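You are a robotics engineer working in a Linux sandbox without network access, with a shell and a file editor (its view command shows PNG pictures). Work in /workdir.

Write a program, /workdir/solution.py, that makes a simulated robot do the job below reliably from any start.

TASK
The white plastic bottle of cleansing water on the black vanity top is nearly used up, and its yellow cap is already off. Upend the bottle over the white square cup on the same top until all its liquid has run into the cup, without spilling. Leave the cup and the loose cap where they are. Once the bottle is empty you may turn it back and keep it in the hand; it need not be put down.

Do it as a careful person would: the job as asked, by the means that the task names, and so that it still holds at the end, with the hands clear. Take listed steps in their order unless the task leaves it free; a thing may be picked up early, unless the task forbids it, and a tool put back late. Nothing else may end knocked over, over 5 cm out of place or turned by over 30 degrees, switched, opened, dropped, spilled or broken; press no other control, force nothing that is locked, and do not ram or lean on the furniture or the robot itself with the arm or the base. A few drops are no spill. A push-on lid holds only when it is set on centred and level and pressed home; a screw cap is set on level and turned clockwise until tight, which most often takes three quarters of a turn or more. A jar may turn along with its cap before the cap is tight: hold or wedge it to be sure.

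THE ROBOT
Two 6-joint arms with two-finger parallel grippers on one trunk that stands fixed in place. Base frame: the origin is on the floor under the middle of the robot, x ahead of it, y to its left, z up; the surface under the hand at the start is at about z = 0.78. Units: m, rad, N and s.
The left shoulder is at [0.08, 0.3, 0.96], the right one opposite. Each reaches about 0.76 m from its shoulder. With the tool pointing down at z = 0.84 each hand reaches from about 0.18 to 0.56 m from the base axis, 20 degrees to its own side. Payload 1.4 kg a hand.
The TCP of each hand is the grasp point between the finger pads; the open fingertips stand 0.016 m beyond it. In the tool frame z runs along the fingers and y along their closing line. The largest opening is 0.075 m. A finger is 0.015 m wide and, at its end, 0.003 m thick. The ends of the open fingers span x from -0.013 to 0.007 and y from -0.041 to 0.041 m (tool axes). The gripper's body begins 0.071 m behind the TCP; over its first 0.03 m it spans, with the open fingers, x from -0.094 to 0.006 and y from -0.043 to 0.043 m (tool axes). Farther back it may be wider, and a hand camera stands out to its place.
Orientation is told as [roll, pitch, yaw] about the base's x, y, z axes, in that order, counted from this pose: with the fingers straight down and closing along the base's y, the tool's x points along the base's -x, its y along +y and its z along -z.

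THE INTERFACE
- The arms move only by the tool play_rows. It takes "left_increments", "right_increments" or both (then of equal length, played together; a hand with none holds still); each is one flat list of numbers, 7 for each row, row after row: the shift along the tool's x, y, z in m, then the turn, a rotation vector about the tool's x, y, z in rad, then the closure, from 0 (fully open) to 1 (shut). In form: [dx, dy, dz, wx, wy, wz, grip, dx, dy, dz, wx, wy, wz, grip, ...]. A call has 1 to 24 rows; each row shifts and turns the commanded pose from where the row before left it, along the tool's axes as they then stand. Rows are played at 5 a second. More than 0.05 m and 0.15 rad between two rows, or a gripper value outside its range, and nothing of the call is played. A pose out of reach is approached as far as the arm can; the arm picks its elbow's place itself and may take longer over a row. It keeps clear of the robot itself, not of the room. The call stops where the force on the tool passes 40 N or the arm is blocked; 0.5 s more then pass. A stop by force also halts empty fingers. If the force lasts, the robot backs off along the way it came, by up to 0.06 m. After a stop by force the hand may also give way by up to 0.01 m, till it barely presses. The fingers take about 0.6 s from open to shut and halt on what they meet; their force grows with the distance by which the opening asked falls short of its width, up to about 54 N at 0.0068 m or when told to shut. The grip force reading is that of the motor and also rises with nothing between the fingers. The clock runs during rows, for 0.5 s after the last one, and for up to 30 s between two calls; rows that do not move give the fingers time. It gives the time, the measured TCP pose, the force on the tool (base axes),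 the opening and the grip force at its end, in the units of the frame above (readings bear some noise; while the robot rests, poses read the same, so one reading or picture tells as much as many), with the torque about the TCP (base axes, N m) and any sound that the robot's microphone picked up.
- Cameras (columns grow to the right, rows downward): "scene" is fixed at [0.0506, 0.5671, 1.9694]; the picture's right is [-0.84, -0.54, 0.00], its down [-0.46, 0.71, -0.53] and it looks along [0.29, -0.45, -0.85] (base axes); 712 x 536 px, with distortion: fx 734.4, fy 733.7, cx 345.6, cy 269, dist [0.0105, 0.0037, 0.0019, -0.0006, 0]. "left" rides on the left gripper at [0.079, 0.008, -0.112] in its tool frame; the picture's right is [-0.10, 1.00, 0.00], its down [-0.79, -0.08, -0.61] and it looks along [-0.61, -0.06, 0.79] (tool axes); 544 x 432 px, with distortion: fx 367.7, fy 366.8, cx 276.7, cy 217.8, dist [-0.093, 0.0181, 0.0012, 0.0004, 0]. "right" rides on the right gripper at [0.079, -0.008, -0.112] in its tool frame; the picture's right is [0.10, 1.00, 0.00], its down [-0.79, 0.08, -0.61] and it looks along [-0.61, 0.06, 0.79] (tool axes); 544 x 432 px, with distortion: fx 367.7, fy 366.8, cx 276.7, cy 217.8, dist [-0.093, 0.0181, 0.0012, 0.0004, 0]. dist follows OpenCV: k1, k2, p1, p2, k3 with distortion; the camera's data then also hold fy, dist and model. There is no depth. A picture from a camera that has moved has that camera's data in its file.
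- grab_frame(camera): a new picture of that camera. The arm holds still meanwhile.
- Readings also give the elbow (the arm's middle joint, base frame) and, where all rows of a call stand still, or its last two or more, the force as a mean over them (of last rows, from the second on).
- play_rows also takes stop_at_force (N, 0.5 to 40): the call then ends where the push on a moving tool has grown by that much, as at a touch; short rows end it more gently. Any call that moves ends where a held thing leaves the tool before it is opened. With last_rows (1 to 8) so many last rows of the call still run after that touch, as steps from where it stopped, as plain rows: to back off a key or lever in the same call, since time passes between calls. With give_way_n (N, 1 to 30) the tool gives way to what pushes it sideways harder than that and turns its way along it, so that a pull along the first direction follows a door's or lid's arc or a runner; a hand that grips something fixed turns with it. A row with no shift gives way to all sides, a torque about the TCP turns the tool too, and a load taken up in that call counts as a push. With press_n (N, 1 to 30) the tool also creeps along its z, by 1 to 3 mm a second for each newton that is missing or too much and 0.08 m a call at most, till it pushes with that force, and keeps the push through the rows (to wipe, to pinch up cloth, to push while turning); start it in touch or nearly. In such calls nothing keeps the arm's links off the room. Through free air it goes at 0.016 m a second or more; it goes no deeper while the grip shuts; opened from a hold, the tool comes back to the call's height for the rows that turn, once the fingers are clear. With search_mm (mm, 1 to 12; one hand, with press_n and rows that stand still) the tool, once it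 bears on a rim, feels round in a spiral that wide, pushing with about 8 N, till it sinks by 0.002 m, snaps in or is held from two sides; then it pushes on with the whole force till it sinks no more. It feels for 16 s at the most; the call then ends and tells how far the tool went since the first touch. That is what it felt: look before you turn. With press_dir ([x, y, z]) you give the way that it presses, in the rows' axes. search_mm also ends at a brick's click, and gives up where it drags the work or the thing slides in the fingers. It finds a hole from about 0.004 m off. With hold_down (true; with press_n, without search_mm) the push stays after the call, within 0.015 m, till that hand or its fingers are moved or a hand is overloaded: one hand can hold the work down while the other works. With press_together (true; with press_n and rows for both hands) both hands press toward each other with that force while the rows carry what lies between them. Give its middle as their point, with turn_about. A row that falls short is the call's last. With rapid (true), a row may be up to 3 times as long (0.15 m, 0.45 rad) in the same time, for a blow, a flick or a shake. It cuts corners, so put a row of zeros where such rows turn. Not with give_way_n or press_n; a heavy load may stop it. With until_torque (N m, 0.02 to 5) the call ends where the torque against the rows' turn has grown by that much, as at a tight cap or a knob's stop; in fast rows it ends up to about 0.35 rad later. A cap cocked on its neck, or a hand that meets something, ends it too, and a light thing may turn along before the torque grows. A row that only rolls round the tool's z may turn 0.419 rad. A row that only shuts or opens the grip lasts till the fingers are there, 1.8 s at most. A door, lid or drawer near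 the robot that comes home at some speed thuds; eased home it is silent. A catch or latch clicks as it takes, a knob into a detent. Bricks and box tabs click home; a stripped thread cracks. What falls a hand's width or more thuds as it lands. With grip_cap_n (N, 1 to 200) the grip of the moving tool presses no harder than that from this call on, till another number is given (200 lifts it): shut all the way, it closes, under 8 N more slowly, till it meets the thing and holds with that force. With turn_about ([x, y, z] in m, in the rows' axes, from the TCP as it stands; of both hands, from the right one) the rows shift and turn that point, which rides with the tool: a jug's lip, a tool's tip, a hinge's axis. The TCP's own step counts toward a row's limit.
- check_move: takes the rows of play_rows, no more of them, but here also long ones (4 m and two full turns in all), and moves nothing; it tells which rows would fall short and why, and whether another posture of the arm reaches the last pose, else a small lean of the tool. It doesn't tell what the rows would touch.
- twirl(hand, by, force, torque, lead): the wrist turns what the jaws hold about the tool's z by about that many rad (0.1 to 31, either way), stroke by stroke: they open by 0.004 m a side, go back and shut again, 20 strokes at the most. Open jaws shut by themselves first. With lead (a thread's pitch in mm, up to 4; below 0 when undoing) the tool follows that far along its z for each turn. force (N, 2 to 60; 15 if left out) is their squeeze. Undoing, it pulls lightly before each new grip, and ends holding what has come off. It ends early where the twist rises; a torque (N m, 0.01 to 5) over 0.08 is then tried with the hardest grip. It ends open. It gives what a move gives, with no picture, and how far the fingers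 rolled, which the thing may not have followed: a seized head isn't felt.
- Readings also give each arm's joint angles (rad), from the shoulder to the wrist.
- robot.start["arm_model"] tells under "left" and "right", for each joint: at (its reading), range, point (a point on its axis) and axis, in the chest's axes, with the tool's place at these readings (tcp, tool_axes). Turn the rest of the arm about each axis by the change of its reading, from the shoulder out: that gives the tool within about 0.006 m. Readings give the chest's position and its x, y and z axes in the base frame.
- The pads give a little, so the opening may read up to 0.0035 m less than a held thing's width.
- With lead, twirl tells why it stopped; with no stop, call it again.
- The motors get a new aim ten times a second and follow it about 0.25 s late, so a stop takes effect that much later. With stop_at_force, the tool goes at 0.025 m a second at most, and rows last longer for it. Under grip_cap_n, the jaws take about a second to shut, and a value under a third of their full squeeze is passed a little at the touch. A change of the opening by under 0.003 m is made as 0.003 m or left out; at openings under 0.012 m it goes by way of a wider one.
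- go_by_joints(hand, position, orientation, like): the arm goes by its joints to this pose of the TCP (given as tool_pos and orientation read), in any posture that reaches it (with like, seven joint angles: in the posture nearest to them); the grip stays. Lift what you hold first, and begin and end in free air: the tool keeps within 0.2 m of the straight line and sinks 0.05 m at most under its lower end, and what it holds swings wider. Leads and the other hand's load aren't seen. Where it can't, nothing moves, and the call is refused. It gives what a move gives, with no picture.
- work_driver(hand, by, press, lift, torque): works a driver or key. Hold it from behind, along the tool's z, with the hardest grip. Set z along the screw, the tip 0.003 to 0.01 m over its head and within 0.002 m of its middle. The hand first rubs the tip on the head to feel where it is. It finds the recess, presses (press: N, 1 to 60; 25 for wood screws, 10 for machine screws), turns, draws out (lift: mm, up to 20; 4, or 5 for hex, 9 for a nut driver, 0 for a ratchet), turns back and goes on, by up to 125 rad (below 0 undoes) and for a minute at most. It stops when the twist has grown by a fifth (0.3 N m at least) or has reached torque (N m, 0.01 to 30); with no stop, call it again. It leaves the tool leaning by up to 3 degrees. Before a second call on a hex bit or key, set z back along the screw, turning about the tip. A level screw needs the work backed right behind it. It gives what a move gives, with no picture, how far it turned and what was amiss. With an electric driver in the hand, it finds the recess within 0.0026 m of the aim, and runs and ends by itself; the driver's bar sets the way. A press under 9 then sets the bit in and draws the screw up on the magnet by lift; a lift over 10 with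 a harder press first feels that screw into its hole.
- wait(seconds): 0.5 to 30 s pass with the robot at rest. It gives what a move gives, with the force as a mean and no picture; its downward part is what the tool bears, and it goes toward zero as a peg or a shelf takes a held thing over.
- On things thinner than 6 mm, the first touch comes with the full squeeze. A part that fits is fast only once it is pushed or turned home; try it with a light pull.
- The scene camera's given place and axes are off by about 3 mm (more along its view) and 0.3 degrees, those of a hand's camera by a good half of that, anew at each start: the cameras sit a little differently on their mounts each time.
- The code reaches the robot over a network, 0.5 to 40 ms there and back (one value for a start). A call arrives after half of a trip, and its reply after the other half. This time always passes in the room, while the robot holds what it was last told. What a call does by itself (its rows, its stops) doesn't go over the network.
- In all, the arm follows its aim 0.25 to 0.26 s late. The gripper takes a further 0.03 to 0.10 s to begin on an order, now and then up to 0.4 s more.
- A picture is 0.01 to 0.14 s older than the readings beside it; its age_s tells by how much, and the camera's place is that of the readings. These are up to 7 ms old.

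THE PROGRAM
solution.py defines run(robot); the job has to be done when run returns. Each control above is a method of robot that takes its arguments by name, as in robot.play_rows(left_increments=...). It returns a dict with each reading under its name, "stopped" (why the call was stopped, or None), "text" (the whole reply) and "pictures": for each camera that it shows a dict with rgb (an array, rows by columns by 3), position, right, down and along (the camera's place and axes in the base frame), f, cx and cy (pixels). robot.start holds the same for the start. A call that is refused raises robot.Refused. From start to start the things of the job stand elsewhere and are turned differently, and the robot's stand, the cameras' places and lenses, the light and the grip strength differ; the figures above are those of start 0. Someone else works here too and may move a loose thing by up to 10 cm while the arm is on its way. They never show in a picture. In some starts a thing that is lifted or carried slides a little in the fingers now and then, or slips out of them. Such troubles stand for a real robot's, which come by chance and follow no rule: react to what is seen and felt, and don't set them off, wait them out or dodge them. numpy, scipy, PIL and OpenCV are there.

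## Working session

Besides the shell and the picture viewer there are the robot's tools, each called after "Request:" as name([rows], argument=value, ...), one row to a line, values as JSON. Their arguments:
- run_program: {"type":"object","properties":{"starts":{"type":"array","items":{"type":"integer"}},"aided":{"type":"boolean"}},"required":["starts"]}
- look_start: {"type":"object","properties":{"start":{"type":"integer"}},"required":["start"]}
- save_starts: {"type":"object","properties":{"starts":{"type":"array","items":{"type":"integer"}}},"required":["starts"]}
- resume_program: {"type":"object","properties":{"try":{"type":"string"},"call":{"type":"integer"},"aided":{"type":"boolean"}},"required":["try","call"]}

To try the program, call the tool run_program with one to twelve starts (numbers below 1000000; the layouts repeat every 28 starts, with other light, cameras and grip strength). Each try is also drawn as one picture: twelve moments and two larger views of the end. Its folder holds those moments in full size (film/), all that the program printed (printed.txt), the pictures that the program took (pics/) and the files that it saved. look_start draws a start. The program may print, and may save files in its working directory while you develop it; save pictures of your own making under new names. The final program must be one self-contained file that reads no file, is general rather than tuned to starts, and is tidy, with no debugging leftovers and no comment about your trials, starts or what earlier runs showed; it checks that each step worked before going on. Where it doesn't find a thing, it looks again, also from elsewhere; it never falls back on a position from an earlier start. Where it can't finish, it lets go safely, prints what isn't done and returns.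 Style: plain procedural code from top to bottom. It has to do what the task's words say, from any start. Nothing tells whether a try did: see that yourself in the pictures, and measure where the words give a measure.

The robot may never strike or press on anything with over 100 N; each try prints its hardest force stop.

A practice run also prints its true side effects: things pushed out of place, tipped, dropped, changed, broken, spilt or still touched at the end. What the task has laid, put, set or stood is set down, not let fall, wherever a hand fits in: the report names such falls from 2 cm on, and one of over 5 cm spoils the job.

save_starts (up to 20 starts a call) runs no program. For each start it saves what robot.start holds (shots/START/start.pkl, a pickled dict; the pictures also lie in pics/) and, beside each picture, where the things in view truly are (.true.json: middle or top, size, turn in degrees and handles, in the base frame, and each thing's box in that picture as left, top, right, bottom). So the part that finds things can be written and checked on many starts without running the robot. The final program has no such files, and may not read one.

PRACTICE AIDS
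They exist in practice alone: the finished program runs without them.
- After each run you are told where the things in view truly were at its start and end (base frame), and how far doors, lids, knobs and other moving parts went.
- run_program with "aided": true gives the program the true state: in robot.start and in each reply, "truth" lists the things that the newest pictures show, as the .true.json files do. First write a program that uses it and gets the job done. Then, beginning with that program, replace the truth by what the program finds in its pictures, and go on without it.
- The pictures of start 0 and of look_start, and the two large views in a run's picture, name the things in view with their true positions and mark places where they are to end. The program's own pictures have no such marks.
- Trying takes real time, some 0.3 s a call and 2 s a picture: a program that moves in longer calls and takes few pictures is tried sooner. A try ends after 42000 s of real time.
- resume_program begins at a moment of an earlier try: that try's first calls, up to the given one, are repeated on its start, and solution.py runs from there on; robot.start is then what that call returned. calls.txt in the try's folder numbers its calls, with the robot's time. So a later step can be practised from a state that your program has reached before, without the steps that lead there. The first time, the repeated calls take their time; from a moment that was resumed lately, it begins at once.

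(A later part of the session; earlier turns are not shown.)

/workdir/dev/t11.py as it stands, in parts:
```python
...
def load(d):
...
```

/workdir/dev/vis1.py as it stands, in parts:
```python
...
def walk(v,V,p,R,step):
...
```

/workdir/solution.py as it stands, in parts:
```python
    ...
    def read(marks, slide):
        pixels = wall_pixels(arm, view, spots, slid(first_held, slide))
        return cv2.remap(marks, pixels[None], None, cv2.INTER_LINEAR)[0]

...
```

Request:
run_program(starts=[161,162,163,164,165,166])

```text
start 161: the program ran to its end; ended at 150 s after 96 calls; force stops 0; side effects: none; picture: runs/048_start161/film.png
truly, at the start (base frame, m): micellar water bottle middle [0.544, -0.107, 0.846], turned -44.0 degrees; square cup middle [0.601, 0.049, 0.826], turned 148.0 degrees; blush palette lid middle [0.504, -0.275, 0.662], turned to -0.0 degrees (shut 0.0, open 130.0); wide vanity drawer middle [0.572, -0.357, 0.682], slid to 0.024 (shut 0.0, open 0.281); contour palette lid middle [0.513, -0.425, 0.662], turned to -0.0 degrees (shut 0.0, open 130.0); glass plate middle [0.657, -0.509, 0.782], turned -88.0 degrees; top vanity drawer middle [0.592, -0.018, 0.653], slid to 0.0 (shut 0.0, open 0.281); lid middle [0.74, -0.09, 0.789], turned -90.0 degrees
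truly, at the end (base frame, m): micellar water bottle middle [0.543, -0.109, 0.846], turned -55.0 degrees; square cup middle [0.601, 0.049, 0.826], turned 148.0 degrees
truly, parts that move: blush palette lid turns from 0 (shut) to 130 (open) degrees: -0 at the start, -0 to -0 on the way, -0 at the end; wide vanity drawer slides from 0 (shut) to 281 (open) mm: 24 at the start, 24 to 24 on the way, 24 at the end; contour palette lid turns from 0 (shut) to 130 (open) degrees: -0 at the start, -0 to -0 on the way, -0 at the end; top vanity drawer slides from 0 (shut) to 281 (open) mm: 0 at the start, 0 to 0 on the way, 0 at the end; palette lid turns from 0 (shut) to 130 (open) degrees: -0 at the start, -0 to -0 on the way, -0 at the end; lash case lid turns from 0 (shut) to 100 (open) degrees: -0 at the start, -0 to -0 on the way, -0 at the end; trinket box lid turns from 0 (shut) to 95 (open) degrees: -0 at the start, -0 to -0 on the way, -0 at the end
Done: the bottle was upended over the cup and has drained.

start 162: the program ran to its end; ended at 157 s after 104 calls; force stops 0; side effects: none; picture: runs/048_start162/film.png
truly, at the start (base frame, m): micellar water bottle middle [0.42, -0.105, 0.846], turned -173.0 degrees; square cup middle [0.405, 0.135, 0.826], turned -23.0 degrees; wide vanity drawer middle [0.472, -0.307, 0.682], slid to 0.024 (shut 0.0, open 0.281); blush palette lid middle [0.404, -0.225, 0.662], turned to -0.0 degrees (shut 0.0, open 130.0); contour palette lid middle [0.413, -0.375, 0.662], turned to -0.0 degrees (shut 0.0, open 130.0); blush palette middle [0.404, -0.225, 0.653], turned -84.0 degrees; contour palette middle [0.413, -0.375, 0.653], turned -99.0 degrees; glass plate middle [0.557, -0.459,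 0.782], turned -88.0 degrees; top vanity drawer middle [0.492, 0.032, 0.653], slid to 0.0 (shut 0.0, open 0.281); lid middle [0.64, -0.04, 0.789], turned -90.0 degrees; foundation cap middle [0.742, 0.158, 0.911], turned -90.0 degrees; foundation bottle middle [0.742, 0.158, 0.862], turned -90.0 degrees; concealer tube cap middle [0.746, 0.106, 0.913], turned -90.0 degrees; serum bottle middle [0.74, -0.089, 0.857], turned -90.0 degrees; concealer tube middle [0.746, 0.076, 0.866], turned -90.0 degrees; palette lid middle [0.76, 0.092, 0.793], turned to -0.0 degrees (shut 0.0, open 130.0)
truly, at the end (base frame, m): micellar water bottle middle [0.421, -0.105, 0.847], turned 179.0 degrees; square cup middle [0.405, 0.135, 0.826], turned -23.0 degrees; blush palette lid middle [0.404, -0.225, 0.662], turned to -0.0 degrees (shut 0.0, open 130.0); wide vanity drawer middle [0.472, -0.307, 0.682], slid to 0.024 (shut 0.0, open 0.281); contour palette lid middle [0.413, -0.375, 0.662], turned to -0.0 degrees (shut 0.0, open 130.0)
truly, parts that move: wide vanity drawer slides from 0 (shut) to 281 (open) mm: 24 at the start, 24 to 24 on the way, 24 at the end; blush palette lid turns from 0 (shut) to 130 (open) degrees: -0 at the start, -0 to -0 on the way, -0 at the end; contour palette lid turns from 0 (shut) to 130 (open) degrees: -0 at the start, -0 to -0 on the way, -0 at the end; top vanity drawer slides from 0 (shut) to 281 (open) mm: 0 at the start, 0 to 0 on the way, 0 at the end; palette lid turns from 0 (shut) to 130 (open) degrees: -0 at the start, -0 to -0 on the way, -0 at the end; mirror colour key slides from 0 (shut) to 2 (open) mm: -0 at the start, -0 to -0 on the way, -0 at the end; mirror power key slides from 0 (shut) to 2 (open) mm: -0 at the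 start, -0 to -0 on the way, -0 at the end; lash case lid turns from 0 (shut) to 100 (open) degrees: -0 at the start, -0 to -0 on the way, -0 at the end
Done: the bottle was upended over the cup and has drained.

start 163: the program ran to its end; ended at 151 s after 99 calls; force stops 0; side effects: none; picture: runs/048_start163/film.png
truly, at the start (base frame, m): micellar water bottle middle [0.621, -0.002, 0.846], turned -123.0 degrees; square cup middle [0.477, -0.075, 0.826], turned 144.0 degrees; blush palette lid middle [0.454, -0.275, 0.662], turned to -0.0 degrees (shut 0.0, open 130.0); wide vanity drawer middle [0.522, -0.357, 0.682], slid to 0.024 (shut 0.0, open 0.281); contour palette lid middle [0.463, -0.425, 0.662], turned to -0.0 degrees (shut 0.0, open 130.0); glass plate middle [0.607, -0.509, 0.782], turned -88.0 degrees; lid middle [0.69, -0.09, 0.789], turned -90.0 degrees; top vanity drawer middle [0.542, -0.018, 0.653], slid to 0.0 (shut 0.0, open 0.281); cuticle oil cap middle [0.816, -0.241, 0.864], turned -90.0 degrees; wedge perfume bottle middle [0.817, -0.282, 0.822], turned -90.0 degrees; serum cap middle [0.79, -0.139, 0.906], turned -90.0 degrees; serum bottle middle [0.79, -0.139, 0.857], turned -90.0 degrees; cuticle oil bottle middle [0.816, -0.241, 0.834], turned -90.0 degrees; lash case lid middle [0.817, -0.199, 0.818], turned to -0.0 degrees (shut 0.0, open 100.0); foundation cap middle [0.792, 0.108, 0.911], turned -90.0 degrees; foundation bottle middle [0.792, 0.108, 0.862], turned -90.0 degrees
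truly, at the end (base frame, m): micellar water bottle middle [0.62, -0.003, 0.847], turned -123.0 degrees; square cup middle [0.477, -0.075, 0.826], turned 144.0 degrees
truly, parts that move: blush palette lid turns from 0 (shut) to 130 (open) degrees: -0 at the start, -0 to -0 on the way, -0 at the end; wide vanity drawer slides from 0 (shut) to 281 (open) mm: 24 at the start, 24 to 24 on the way, 24 at the end; contour palette lid turns from 0 (shut) to 130 (open) degrees: -0 at the start, -0 to -0 on the way, -0 at the end; top vanity drawer slides from 0 (shut) to 281 (open) mm: 0 at the start, 0 to 0 on the way, 0 at the end; lash case lid turns from 0 (shut) to 100 (open) degrees: -0 at the start, -0 to -0 on the way, -0 at the end; mirror colour key slides from 0 (shut) to 2 (open) mm: -0 at the start, -0 to -0 on the way, -0 at the end; trinket box lid turns from 0 (shut) to 95 (open) degrees: -0 at the start, -0 to -0 on the way, -0 at the end; palette lid turns from 0 (shut) to 130 (open) degrees: -0 at the start, -0 to -0 on the way, -0 at the end
Done: the bottle was upended over the cup and has drained.

start 164: the program ran to its end; ended at 152 s after 103 calls; force stops 0; side effects: none; picture: runs/048_start164/film.png
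truly, at the start (base frame, m): micellar water bottle middle [0.612, -0.119, 0.846], turned 22.0 degrees; square cup middle [0.59, 0.044, 0.826], turned 93.0 degrees; wide vanity drawer middle [0.472, -0.307, 0.682], slid to 0.024 (shut 0.0, open 0.281); contour palette lid middle [0.413, -0.375, 0.662], turned to -0.0 degrees (shut 0.0, open 130.0); blush palette lid middle [0.404, -0.225, 0.662], turned to -0.0 degrees (shut 0.0, open 130.0); contour palette middle [0.413, -0.375, 0.653], turned -99.0 degrees; blush palette middle [0.404, -0.225, 0.653], turned -84.0 degrees; glass plate middle [0.557, -0.459, 0.782], turned -88.0 degrees; top vanity drawer middle [0.492, 0.032, 0.653], slid to 0.0 (shut 0.0, open 0.281); lid middle [0.64, -0.04, 0.789], turned -90.0 degrees; foundation cap middle [0.742, 0.158, 0.911], turned -90.0 degrees; foundation bottle middle [0.742, 0.158, 0.862], turned -90.0 degrees; wedge perfume bottle middle [0.767, -0.232, 0.822], turned -90.0 degrees; cuticle oil cap middle [0.766, -0.191, 0.864], turned -90.0 degrees; cuticle oil bottle middle [0.766, -0.191, 0.834], turned -90.0 degrees; mirror power key middle [0.747, -0.456, 0.789], slid to -0.0 (shut 0.0, open 0.002)
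truly, at the end (base frame, m): micellar water bottle middle [0.613, -0.117, 0.847], turned 22.0 degrees; square cup middle [0.59, 0.044, 0.826], turned 93.0 degrees
truly, parts that move: wide vanity drawer slides from 0 (shut) to 281 (open) mm: 24 at the start, 24 to 24 on the way, 24 at the end; contour palette lid turns from 0 (shut) to 130 (open) degrees: -0 at the start, -0 to -0 on the way, -0 at the end; blush palette lid turns from 0 (shut) to 130 (open) degrees: -0 at the start, -0 to -0 on the way, -0 at the end; top vanity drawer slides from 0 (shut) to 281 (open) mm: 0 at the start, 0 to 0 on the way, 0 at the end; mirror power key slides from 0 (shut) to 2 (open) mm: -0 at the start, -0 to -0 on the way, -0 at the end; mirror colour key slides from 0 (shut) to 2 (open) mm: -0 at the start, -0 to -0 on the way, -0 at the end; lash case lid turns from 0 (shut) to 100 (open) degrees: -0 at the start, -0 to -0 on the way, -0 at the end; trinket box lid turns from 0 (shut) to 95 (open) degrees: -0 at the start, -0 to -0 on the way, -0 at the end
Done: the bottle was upended over the cup and has drained.

start 165: the program ran to its end; ended at 149 s after 100 calls; force stops 0; side effects: none; picture: runs/048_start165/film.png
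truly, at the start (base frame, m): micellar water bottle middle [0.478, -0.071, 0.846], turned 109.0 degrees; square cup middle [0.438, 0.047, 0.826], turned -124.0 degrees; wide vanity drawer middle [0.522, -0.307, 0.682], slid to 0.024 (shut 0.0, open 0.281); blush palette lid middle [0.454, -0.225, 0.662], turned to -0.0 degrees (shut 0.0, open 130.0); contour palette lid middle [0.463, -0.375, 0.662], turned to -0.0 degrees (shut 0.0, open 130.0); glass plate middle [0.607, -0.459, 0.782], turned -88.0 degrees; top vanity drawer middle [0.542, 0.032, 0.653], slid to 0.0 (shut 0.0, open 0.281); lid middle [0.69, -0.04, 0.789], turned -90.0 degrees; foundation cap middle [0.792, 0.158, 0.911], turned -90.0 degrees; foundation bottle middle [0.792, 0.158, 0.862], turned -90.0 degrees; water jug middle [0.51, 0.71, 0.83], turned -70.0 degrees; concealer tube cap middle [0.796, 0.106, 0.913], turned -90.0 degrees
truly, at the end (base frame, m): micellar water bottle middle [0.48, -0.073, 0.847], turned 122.0 degrees; square cup middle [0.438, 0.047, 0.826], turned -124.0 degrees
truly, parts that move: wide vanity drawer slides from 0 (shut) to 281 (open) mm: 24 at the start, 24 to 24 on the way, 24 at the end; blush palette lid turns from 0 (shut) to 130 (open) degrees: -0 at the start, -0 to -0 on the way, -0 at the end; contour palette lid turns from 0 (shut) to 130 (open) degrees: -0 at the start, -0 to -0 on the way, -0 at the end; top vanity drawer slides from 0 (shut) to 281 (open) mm: 0 at the start, 0 to 0 on the way, 0 at the end; mirror colour key slides from 0 (shut) to 2 (open) mm: -0 at the start, -0 to -0 on the way, -0 at the end; mirror power key slides from 0 (shut) to 2 (open) mm: -0 at the start, -0 to -0 on the way, -0 at the end; trinket box lid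 turns from 0 (shut) to 95 (open) degrees: -0 at the start, -0 to -0 on the way, -0 at the end; lash case lid turns from 0 (shut) to 100 (open) degrees: -0 at the start, -0 to -0 on the way, -0 at the end
Done: the bottle was upended over the cup and has drained.

start 166: the program ran to its end; ended at 250 s after 164 calls; force stops 0; side effects: none; picture: runs/048_start166/film.png
truly, at the start (base frame, m): micellar water bottle middle [0.45, 0.061, 0.846], turned -130.0 degrees; square cup middle [0.635, 0.134, 0.826], turned -6.0 degrees; glass plate middle [0.557, -0.409, 0.782], turned -88.0 degrees; wide vanity drawer middle [0.472, -0.257, 0.682], slid to 0.024 (shut 0.0, open 0.281); contour palette lid middle [0.413, -0.325, 0.662], turned to -0.0 degrees (shut 0.0, open 130.0); contour palette middle [0.413, -0.325, 0.653], turned -99.0 degrees; blush palette lid middle [0.404, -0.175, 0.662], turned to -0.0 degrees (shut 0.0, open 130.0); blush palette middle [0.404, -0.175, 0.653], turned -84.0 degrees; top vanity drawer middle [0.492, 0.082, 0.653], slid to 0.0 (shut 0.0, open 0.281); foundation cap middle [0.742, 0.208, 0.911], turned -90.0 degrees; foundation bottle middle [0.742, 0.208, 0.862], turned -90.0 degrees; concealer tube cap middle [0.746, 0.156, 0.913], turned -90.0 degrees; lid middle [0.64, 0.01, 0.789], turned -90.0 degrees; end vanity drawer middle [0.498, -0.624, 0.682], slid to 0.0 (shut 0.0, open 0.281); wedge perfume bottle middle [0.767, -0.182, 0.822], turned -90.0 degrees; concealer tube middle [0.746, 0.126, 0.866], turned -90.0 degrees
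truly, at the end (base frame, m): micellar water bottle middle [0.454, 0.064, 0.847], turned -136.0 degrees; square cup middle [0.635, 0.134, 0.826], turned -6.0 degrees; glass plate middle [0.557, -0.409, 0.782], turned -88.0 degrees
truly, parts that move: wide vanity drawer slides from 0 (shut) to 281 (open) mm: 24 at the start, 24 to 24 on the way, 24 at the end; contour palette lid turns from 0 (shut) to 130 (open) degrees: -0 at the start, -0 to -0 on the way, -0 at the end; blush palette lid turns from 0 (shut) to 130 (open) degrees: -0 at the start, -0 to -0 on the way, -0 at the end; top vanity drawer slides from 0 (shut) to 281 (open) mm: 0 at the start, 0 to 0 on the way, 0 at the end; end vanity drawer slides from 0 (shut) to 281 (open) mm: 0 at the start, 0 to 0 on the way, 0 at the end; mirror colour key slides from 0 (shut) to 2 (open) mm: -0 at the start, -0 to -0 on the way, -0 at the end; mirror power key slides from 0 (shut) to 2 (open) mm: -0 at the start, -0 to -0 on the way, -0 at the end; mirror dimmer key slides from 0 (shut) to 2 (open) mm: -0 at the start, -0 to -0 on the way, -0 at the end
Trouble: the bottle has slid to the edge of the pads
Done: the bottle was upended over the cup and has drained.
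```

Request:
run_program(starts=[167,168,169,170,171,172])

```text
start 167: the program ran to its end; ended at 155 s after 103 calls; force stops 0; side effects: none; picture: runs/049_start167/film.png
truly, at the start (base frame, m): micellar water bottle middle [0.586, -0.01, 0.846], turned -53.0 degrees; square cup middle [0.479, 0.044, 0.826], turned -69.0 degrees; wide vanity drawer middle [0.522, -0.307, 0.682], slid to 0.024 (shut 0.0, open 0.281); blush palette lid middle [0.454, -0.225, 0.662], turned to -0.0 degrees (shut 0.0, open 130.0); contour palette lid middle [0.463, -0.375, 0.662], turned to -0.0 degrees (shut 0.0, open 130.0); glass plate middle [0.607, -0.459, 0.782], turned -88.0 degrees; top vanity drawer middle [0.542, 0.032, 0.653], slid to 0.0 (shut 0.0, open 0.281); lid middle [0.69, -0.04, 0.789], turned -90.0 degrees; foundation cap middle [0.792, 0.158, 0.911], turned -90.0 degrees; foundation bottle middle [0.792, 0.158, 0.862], turned -90.0 degrees; wedge perfume bottle middle [0.817, -0.232, 0.822], turned -90.0 degrees; mirror colour key middle [0.797, -0.42, 0.789], slid to -0.0 (shut 0.0, open 0.002); cuticle oil cap middle [0.816, -0.191, 0.864], turned -90.0 degrees; cuticle oil bottle middle [0.816, -0.191, 0.834], turned -90.0 degrees; water jug middle [0.51, 0.71, 0.83], turned -70.0 degrees; mirror power key middle [0.797, -0.456, 0.789], slid to -0.0 (shut 0.0, open 0.002)
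truly, at the end (base frame, m): micellar water bottle middle [0.585, -0.007, 0.847], turned -53.0 degrees; square cup middle [0.479, 0.044, 0.826], turned -69.0 degrees
truly, parts that move: wide vanity drawer slides from 0 (shut) to 281 (open) mm: 24 at the start, 24 to 24 on the way, 24 at the end; blush palette lid turns from 0 (shut) to 130 (open) degrees: -0 at the start, -0 to -0 on the way, -0 at the end; contour palette lid turns from 0 (shut) to 130 (open) degrees: -0 at the start, -0 to -0 on the way, -0 at the end; top vanity drawer slides from 0 (shut) to 281 (open) mm: 0 at the start, 0 to 0 on the way, 0 at the end; mirror colour key slides from 0 (shut) to 2 (open) mm: -0 at the start, -0 to -0 on the way, -0 at the end; mirror power key slides from 0 (shut) to 2 (open) mm: -0 at the start, -0 to -0 on the way, -0 at the end; lash case lid turns from 0 (shut) to 100 (open) degrees: -0 at the start, -0 to -0 on the way, -0 at the end; trinket box lid turns from 0 (shut) to 95 (open) degrees: -0 at the start, -0 to -0 on the way, -0 at the end
Done: the bottle was upended over the cup and has drained.

start 168: the program ran to its end; ended at 156 s after 105 calls; force stops 0; side effects: none; picture: runs/049_start168/film.png
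truly, at the start (base frame, m): micellar water bottle middle [0.531, -0.07, 0.846], turned -112.0 degrees; square cup middle [0.473, 0.081, 0.826], turned -72.0 degrees; wide vanity drawer middle [0.522, -0.307, 0.682], slid to 0.024 (shut 0.0, open 0.281); blush palette lid middle [0.454, -0.225, 0.662], turned to -0.0 degrees (shut 0.0, open 130.0); contour palette lid middle [0.463, -0.375, 0.662], turned to -0.0 degrees (shut 0.0, open 130.0); glass plate middle [0.607, -0.459, 0.782], turned -88.0 degrees; top vanity drawer middle [0.542, 0.032, 0.653], slid to 0.0 (shut 0.0, open 0.281); lid middle [0.69, -0.04, 0.789], turned -90.0 degrees; foundation bottle middle [0.792, 0.158, 0.862], turned -90.0 degrees; serum bottle middle [0.79, -0.089, 0.857], turned -90.0 degrees; lash case lid middle [0.817, -0.149, 0.818], turned to -0.0 degrees (shut 0.0, open 100.0)
truly, at the end (base frame, m): micellar water bottle middle [0.529, -0.068, 0.847], turned -105.0 degrees; square cup middle [0.473, 0.081, 0.826], turned -72.0 degrees
truly, parts that move: wide vanity drawer slides from 0 (shut) to 281 (open) mm: 24 at the start, 24 to 24 on the way, 24 at the end; blush palette lid turns from 0 (shut) to 130 (open) degrees: -0 at the start, -0 to -0 on the way, -0 at the end; contour palette lid turns from 0 (shut) to 130 (open) degrees: -0 at the start, -0 to -0 on the way, -0 at the end; top vanity drawer slides from 0 (shut) to 281 (open) mm: 0 at the start, 0 to 0 on the way, 0 at the end; lash case lid turns from 0 (shut) to 100 (open) degrees: -0 at the start, -0 to -0 on the way, -0 at the end; mirror colour key slides from 0 (shut) to 2 (open) mm: -0 at the start, -0 to -0 on the way, -0 at the end; mirror power key slides from 0 (shut) to 2 (open) mm: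 -0 at the start, -0 to -0 on the way, -0 at the end; trinket box lid turns from 0 (shut) to 95 (open) degrees: -0 at the start, -0 to -0 on the way, -0 at the end
Done: the bottle was upended over the cup and has drained.

start 169: the program ran to its end; ended at 157 s after 105 calls; force stops 0; side effects: none; picture: runs/049_start169/film.png
truly, at the start (base frame, m): micellar water bottle middle [0.453, -0.162, 0.846], turned 126.0 degrees; square cup middle [0.458, 0.054, 0.826], turned 123.0 degrees; blush palette lid middle [0.454, -0.275, 0.662], turned to -0.0 degrees (shut 0.0, open 130.0); wide vanity drawer middle [0.522, -0.357, 0.682], slid to 0.024 (shut 0.0, open 0.281); contour palette lid middle [0.463, -0.425, 0.662], turned to -0.0 degrees (shut 0.0, open 130.0); glass plate middle [0.607, -0.509, 0.782], turned -88.0 degrees; lid middle [0.69, -0.09, 0.789], turned -90.0 degrees; top vanity drawer middle [0.542, -0.018, 0.653], slid to 0.0 (shut 0.0, open 0.281); foundation bottle middle [0.792, 0.108, 0.862], turned -90.0 degrees
truly, at the end (base frame, m): micellar water bottle middle [0.453, -0.163, 0.847], turned 127.0 degrees; square cup middle [0.458, 0.054, 0.826], turned 123.0 degrees
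truly, parts that move: blush palette lid turns from 0 (shut) to 130 (open) degrees: -0 at the start, -0 to -0 on the way, -0 at the end; wide vanity drawer slides from 0 (shut) to 281 (open) mm: 24 at the start, 24 to 24 on the way, 24 at the end; contour palette lid turns from 0 (shut) to 130 (open) degrees: -0 at the start, -0 to -0 on the way, -0 at the end; top vanity drawer slides from 0 (shut) to 281 (open) mm: 0 at the start, 0 to 0 on the way, 0 at the end; lash case lid turns from 0 (shut) to 100 (open) degrees: -0 at the start, -0 to -0 on the way, -0 at the end; mirror colour key slides from 0 (shut) to 2 (open) mm: -0 at the start, -0 to -0 on the way, -0 at the end; trinket box lid turns from 0 (shut) to 95 (open) degrees: -0 at the start, -0 to -0 on the way, -0 at the end; second vanity drawer slides from 0 (shut) to 281 (open) mm: 0 at the start, 0 to 0 on the way, 0 at the end
Done: the bottle was upended over the cup and has drained.

start 170: the program ran to its end; ended at 150 s after 97 calls; force stops 0; side effects: none; picture: runs/049_start170/film.png
truly, at the start (base frame, m): micellar water bottle middle [0.62, -0.068, 0.846], turned -66.0 degrees; square cup middle [0.535, 0.054, 0.826], turned -164.0 degrees; contour palette lid middle [0.463, -0.325, 0.662], turned to -0.0 degrees (shut 0.0, open 130.0); wide vanity drawer middle [0.522, -0.257, 0.682], slid to 0.024 (shut 0.0, open 0.281); contour palette middle [0.463, -0.325, 0.653], turned -99.0 degrees; glass plate middle [0.607, -0.409, 0.782], turned -88.0 degrees; blush palette lid middle [0.454, -0.175, 0.662], turned to -0.0 degrees (shut 0.0, open 130.0); top vanity drawer middle [0.542, 0.082, 0.653], slid to 0.0 (shut 0.0, open 0.281); foundation cap middle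 [0.792, 0.208, 0.911], turned -90.0 degrees; foundation bottle middle [0.792, 0.208, 0.862], turned -90.0 degrees; end vanity drawer middle [0.548, -0.624, 0.682], slid to 0.0 (shut 0.0, open 0.281); mirror colour key middle [0.797, -0.37, 0.789], slid to -0.0 (shut 0.0, open 0.002); mirror power key middle [0.797, -0.406, 0.789], slid to -0.0 (shut 0.0, open 0.002); lid middle [0.69, 0.01, 0.789], turned -90.0 degrees; concealer tube cap middle [0.796, 0.156, 0.913], turned -90.0 degrees; mirror dimmer key middle [0.797, -0.442, 0.789], slid to -0.0 (shut 0.0, open 0.002)
truly, at the end (base frame, m): micellar water bottle middle [0.616, -0.063, 0.847], turned -75.0 degrees; square cup middle [0.535, 0.054, 0.826], turned -164.0 degrees
truly, parts that move: contour palette lid turns from 0 (shut) to 130 (open) degrees: -0 at the start, -0 to -0 on the way, -0 at the end; wide vanity drawer slides from 0 (shut) to 281 (open) mm: 24 at the start, 24 to 24 on the way, 24 at the end; blush palette lid turns from 0 (shut) to 130 (open) degrees: -0 at the start, -0 to -0 on the way, -0 at the end; top vanity drawer slides from 0 (shut) to 281 (open) mm: 0 at the start, 0 to 0 on the way, 0 at the end; end vanity drawer slides from 0 (shut) to 281 (open) mm: 0 at the start, 0 to 0 on the way, 0 at the end; mirror colour key slides from 0 (shut) to 2 (open) mm: -0 at the start, -0 to -0 on the way, -0 at the end; mirror power key slides from 0 (shut) to 2 (open) mm: -0 at the start, -0 to -0 on the way, -0 at the end; mirror dimmer key slides from 0 (shut) to 2 (open) mm: -0 at the start, -0 to -0 on the way, -0 at the end
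Done: the bottle was upended over the cup and has drained.

start 171: the program ran to its end; ended at 160 s after 100 calls; force stops 0; side effects: none; picture: runs/049_start171/film.png
truly, at the start (base frame, m): micellar water bottle middle [0.498, -0.092, 0.846], turned 104.0 degrees; square cup middle [0.631, 0.081, 0.826], turned -67.0 degrees; blush palette lid middle [0.504, -0.225, 0.662], turned to -0.0 degrees (shut 0.0, open 130.0); contour palette lid middle [0.513, -0.375, 0.662], turned to -0.0 degrees (shut 0.0, open 130.0); wide vanity drawer middle [0.572, -0.307, 0.682], slid to 0.024 (shut 0.0, open 0.281); glass plate middle [0.657, -0.459, 0.782], turned -88.0 degrees; top vanity drawer middle [0.592, 0.032, 0.653], slid to 0.0 (shut 0.0, open 0.281); lid middle [0.74, -0.04, 0.789], turned -90.0 degrees
truly, at the end (base frame, m): micellar water bottle middle [0.503, -0.093, 0.846], turned 105.0 degrees; square cup middle [0.631, 0.081, 0.826], turned -67.0 degrees
truly, parts that move: blush palette lid turns from 0 (shut) to 130 (open) degrees: -0 at the start, -0 to -0 on the way, -0 at the end; contour palette lid turns from 0 (shut) to 130 (open) degrees: -0 at the start, -0 to -0 on the way, -0 at the end; wide vanity drawer slides from 0 (shut) to 281 (open) mm: 24 at the start, 24 to 24 on the way, 24 at the end; top vanity drawer slides from 0 (shut) to 281 (open) mm: 0 at the start, 0 to 0 on the way, 0 at the end; second vanity drawer slides from 0 (shut) to 281 (open) mm: 0 at the start, 0 to 0 on the way, 0 at the end; lash case lid turns from 0 (shut) to 100 (open) degrees: -0 at the start, -0 to -0 on the way, -0 at the end; trinket box lid turns from 0 (shut) to 95 (open) degrees: -0 at the start, -0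 to -0 on the way, -0 at the end; palette lid turns from 0 (shut) to 130 (open) degrees: -0 at the start, -0 to -0 on the way, -0 at the end
Done: the bottle was upended over the cup and has drained.

start 172: the program ran to its end; ended at 152 s after 100 calls; force stops 0; side effects: none; picture: runs/049_start172/film.png
truly, at the start (base frame, m): micellar water bottle middle [0.672, -0.031, 0.846], turned -93.0 degrees; square cup middle [0.507, 0.03, 0.826], turned 90.0 degrees; contour palette lid middle [0.513, -0.325, 0.662], turned to -0.0 degrees (shut 0.0, open 130.0); wide vanity drawer middle [0.572, -0.257, 0.682], slid to 0.024 (shut 0.0, open 0.281); blush palette lid middle [0.504, -0.175, 0.662], turned to -0.0 degrees (shut 0.0, open 130.0); glass plate middle [0.657, -0.409, 0.782], turned -88.0 degrees; top vanity drawer middle [0.592, 0.082, 0.653], slid to 0.0 (shut 0.0, open 0.281); end vanity drawer middle [0.598, -0.624, 0.682], slid to 0.0 (shut 0.0, open 0.281)
truly, at the end (base frame, m): micellar water bottle middle [0.672, -0.028, 0.847], turned -93.0 degrees; square cup middle [0.507, 0.03, 0.826], turned 90.0 degrees
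truly, parts that move: contour palette lid turns from 0 (shut) to 130 (open) degrees: -0 at the start, -0 to -0 on the way, -0 at the end; wide vanity drawer slides from 0 (shut) to 281 (open) mm: 24 at the start, 24 to 24 on the way, 24 at the end; blush palette lid turns from 0 (shut) to 130 (open) degrees: -0 at the start, -0 to -0 on the way, -0 at the end; top vanity drawer slides from 0 (shut) to 281 (open) mm: 0 at the start, 0 to 0 on the way, 0 at the end; end vanity drawer slides from 0 (shut) to 281 (open) mm: 0 at the start, 0 to 0 on the way, 0 at the end; lash case lid turns from 0 (shut) to 100 (open) degrees: -0 at the start, -0 to -0 on the way, -0 at the end; trinket box lid turns from 0 (shut) to 95 (open) degrees: -0 at the start, -0 to -0 on the way, -0 at the end
Done: the bottle was upended over the cup and has drained.
```

```bash
cd /workdir; cat dev/t63b.py dev/t74.py; python dev/t63b.py 048
```

```text
import sys,glob,os,json,cv2,numpy as np
run=sys.argv[1];ims=[]
for d in sorted(glob.glob(f'/workdir/runs/{run}_*')):
    if not os.path.exists(d+'/calls.txt'): continue
    calls=[l.split() for l in open(d+'/calls.txt')]
    W=[float(c[1]) for c in calls if c[3]=='wait']
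    if not W: continue
    tw=W[-1]
    P=sorted(glob.glob(d+'/pics/*.png'))
    grabs=[c for c in calls if c[3]=='grab_frame']
    k=len([c for c in grabs if float(c[1])>=tw])
    P=P[-len(grabs):] if len(P)>=len(grabs) else P
    # the other hand's last picture before the wait, and the own hand's first picture after it
    a,b=P[-k-1],P[-k]
    row=[]
    for p in (a,b):
        im=cv2.imread(p)[::-1,::-1].copy();row.append(im)
    row[0]=cv2.resize(row[0][150:432,110:434],(250,218));row[1]=cv2.resize(row[1][0:300,100:444],(250,218))
    t=np.hstack(row);cv2.putText(t,d.split('start')[-1],(4,20),0,.7,(0,255,255),2);ims.append(t)
while len(ims)%3:ims.append(np.zeros_like(ims[0]))
cv2.imwrite('/workdir/pics/v.png',np.vstack([np.hstack(ims[i:i+3]) for i in range(0,len(ims),3)]))
import sys,glob,os,json,cv2,numpy as np
run=sys.argv[1];ims=[];CUP=eval(sys.argv[2])
for d in sorted(glob.glob(f'/workdir/runs/{run}_*')):
    n=int(d.split('start')[-1]);S=sorted(glob.glob(d+'/pics/*_scene.png'))
    if n not in CUP or len(S)<3:continue
    row=[]
    first=[p for p in S if not p.split('/')[-1].startswith('000')][0]
    for p in (first,S[-1]):
        c=json.load(open(p[:-4]+'.json'));v=np.r_[CUP[n],.81]-c['position']
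        x,y,z=[v@np.array(c[k]) for k in('right','down','along')];u,w=c['cx']+c['f']*x/z,c['cy']+c['f']*y/z
        r=.13*c['f']/z;im=cv2.imread(p)
        M=np.array([[125/r,0,125-u*125/r],[0,125/r,115-w*125/r]]);t=cv2.warpAffine(im,M,(250,230),flags=cv2.INTER_CUBIC)
        row.append(np.uint8(255*(t/255)**.75))
    t=np.hstack(row);cv2.putText(t,str(n),(4,20),0,.7,(0,255,255),2);ims.append(t)
while len(ims)%3:ims.append(np.zeros_like(ims[0]))
cv2.imwrite('/workdir/pics/v2.png',np.vstack([np.hstack(ims[i:i+3]) for i in range(0,len(ims),3)]))
```

View /workdir/pics/v.png

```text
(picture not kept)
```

```bash
cd /workdir; md5sum solution.py final_v4.py runs/048_start161/solution.py runs/049_start172/solution.py; python dev/t63b.py 049; cp pics/v.png pics/drain049.png
python dev/t74.py 048 "{161:(.601,.049),162:(.405,.135),163:(.477,-.075),164:(.59,.044),165:(.438,.047),166:(.635,.134)}"; cp pics/v2.png pics/top048.png
python dev/t74.py 049 "{167:(.479,.044),168:(.473,.081),169:(.458,.054),170:(.535,.054),171:(.631,.081),172:(.507,.03)}"; cp pics/v2.png pics/top049.png
python - <<'E'
import cv2,numpy as np
cv2.imwrite('/workdir/pics/top_both.png',np.vstack([cv2.imread('/workdir/pics/top048.png'),cv2.imread('/workdir/pics/top049.png')]))
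E
```

```text
cc2658c1063b15a9d8d0976904ae4d54  solution.py
cc2658c1063b15a9d8d0976904ae4d54  final_v4.py
cc2658c1063b15a9d8d0976904ae4d54  runs/048_start161/solution.py
cc2658c1063b15a9d8d0976904ae4d54  runs/049_start172/solution.py
```

View /workdir/pics/drain049.png

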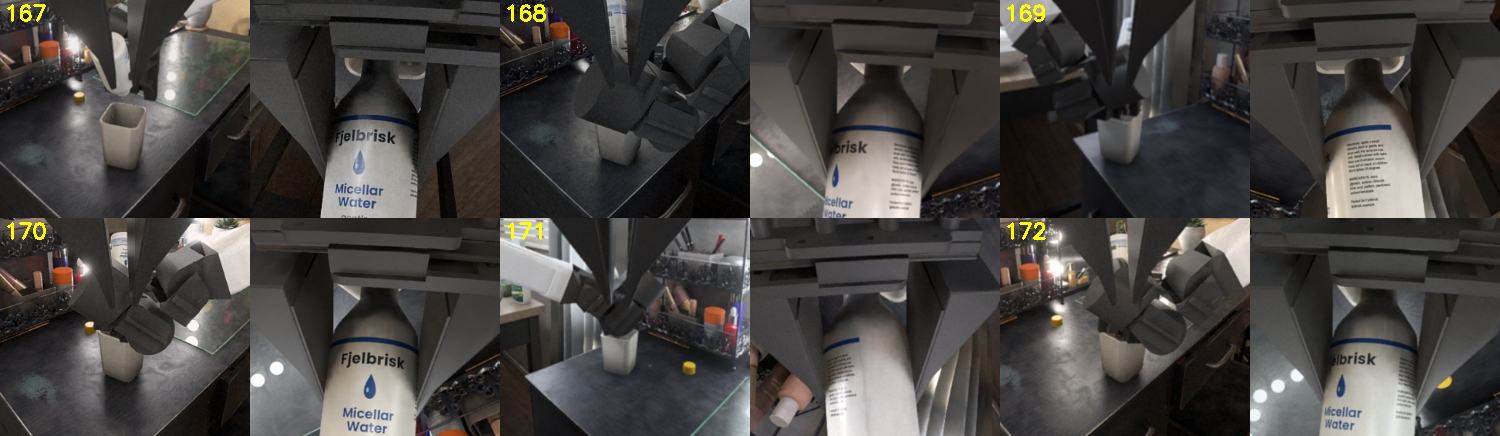

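View /workdir/pics/top_both.png

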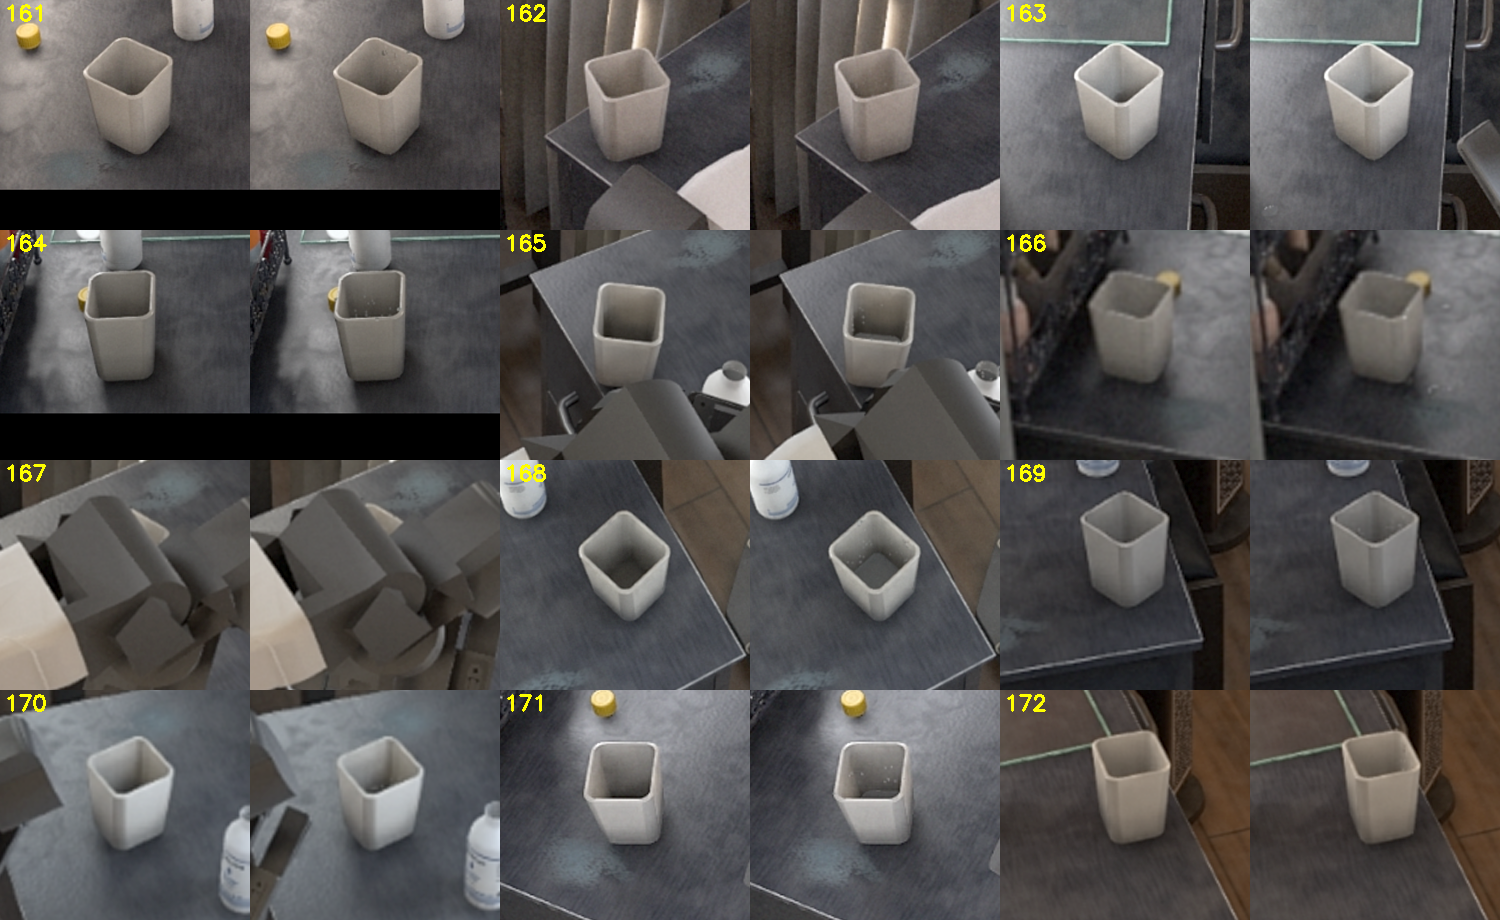

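```bash
cd /workdir; cat > dev/t81.py <<'E'
import glob,json,cv2,numpy as np
CUP={161:(.601,.049),162:(.405,.135),163:(.477,-.075),164:(.59,.044),165:(.438,.047),166:(.635,.134),167:(.479,.044),168:(.473,.081),169:(.458,.054),170:(.535,.054),171:(.631,.081),172:(.507,.03)}
tiles=[]
for n in (162,163,166,167,169,172):
    d=glob.glob(f'/workdir/runs/04[89]_start{n}')[0]
    P=[p for p in sorted(glob.glob(d+'/pics/*.png')) if 'scene' not in p][-8:]
    row=[]
    for p in P:
        c=json.load(open(p[:-4]+'.json'));v=np.r_[CUP[n],.85]-c['position']
        x,y,z=[v@np.array(c[k]) for k in('right','down','along')]
        if z<.05:continue
        u,w=c['cx']+c['f']*x/z,c['cy']+c['f']*y/z
        if not(20<u<524 and 10<w<400):continue
        r=.085*c['f']/z;s=130/r
        t=cv2.warpAffine(cv2.imread(p),np.array([[s,0,130-u*s],[0,s,115-w*s]]),(260,230),flags=cv2.INTER_CUBIC)[::-1,::-1]
        t=np.uint8(255*(t/255)**.75).copy();cv2.putText(t,f"{n} {p.split('/')[-1][:-4]}",(4,16),0,.5,(0,255,255),1);row.append(t)
    row=row[-6:];row+=[np.zeros((230,260,3),np.uint8)]*(6-len(row));tiles.append(np.hstack(row))
cv2.imwrite('/workdir/pics/cups.png',np.vstack(tiles))
E
python dev/t81.py
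```

```text
(no output)
```

View /workdir/pics/cups.png

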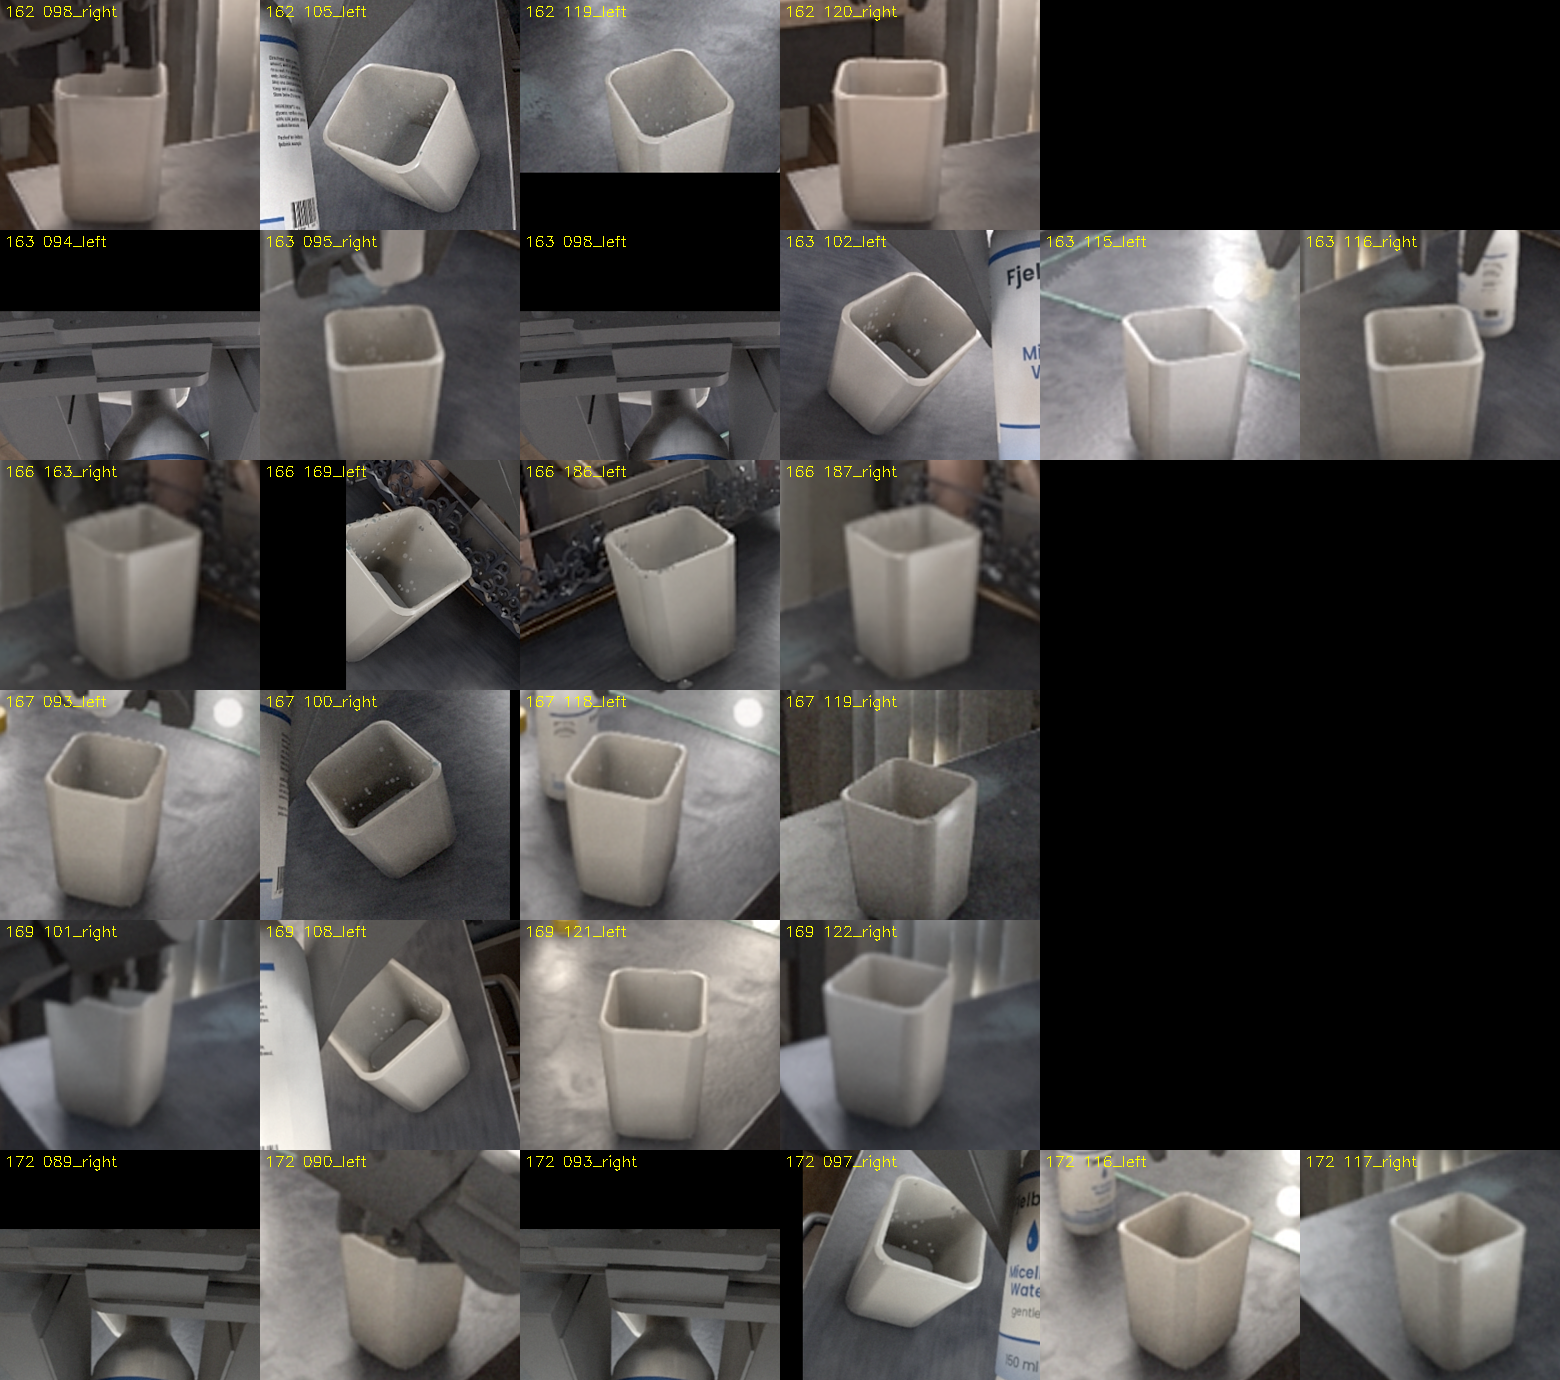

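```bash
cd /workdir; python - <<'E'
import cv2,numpy as np
a=[cv2.resize(cv2.imread(f'runs/048_start166/pics/{n}.png')[::-1,::-1],None,fx=1.5,fy=1.5,interpolation=cv2.INTER_CUBIC) for n in('186_left','187_right')]
cv2.imwrite('pics/v166.png',np.uint8(255*(np.hstack(a)/255)**.75))
import ast,re,collections
src=open('solution.py').read();t=ast.parse(src)
names=collections.Counter(n.id for n in ast.walk(t) if isinstance(n,ast.Name) and isinstance(n.ctx,ast.Load))
top=[n.name for n in t.body if isinstance(n,ast.FunctionDef)]+[x.id for n in t.body if isinstance(n,ast.Assign) for g in n.targets for x in ast.walk(g) if isinstance(x,ast.Name)]
print('unused:',[n for n in top if not names[n]],'lines',src.count('\n'),'longest',max(map(len,src.splitlines())))
print('suspect:',re.findall(r'.*(?:\bopen\(|pickle|imwrite|imread|truth|aided|debug|TODO|trial|\.save|\.load\().*',src))
E
md5sum solution.py
```

```text
unused: ['run'] lines 1272 longest 120
suspect: []
cc2658c1063b15a9d8d0976904ae4d54  solution.py
```

View /workdir/pics/v166.png

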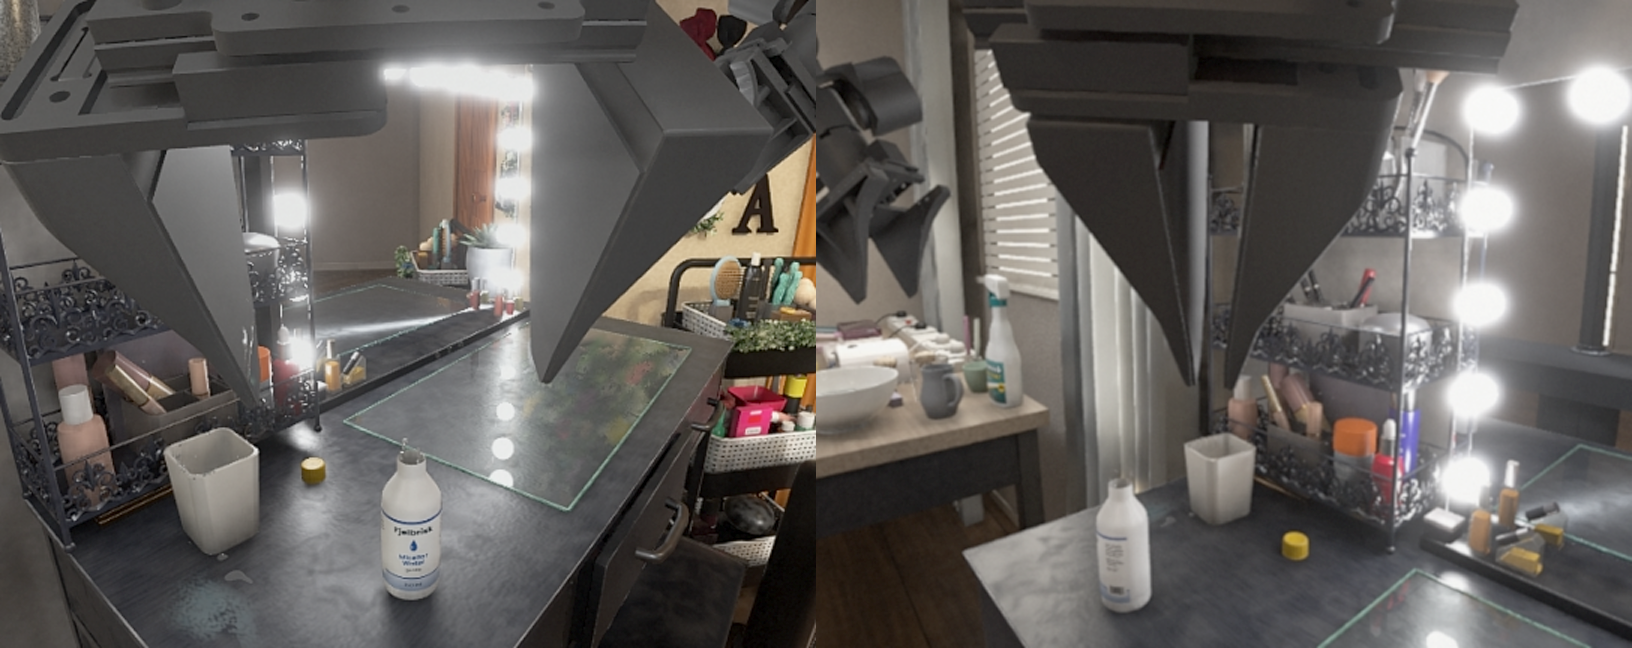

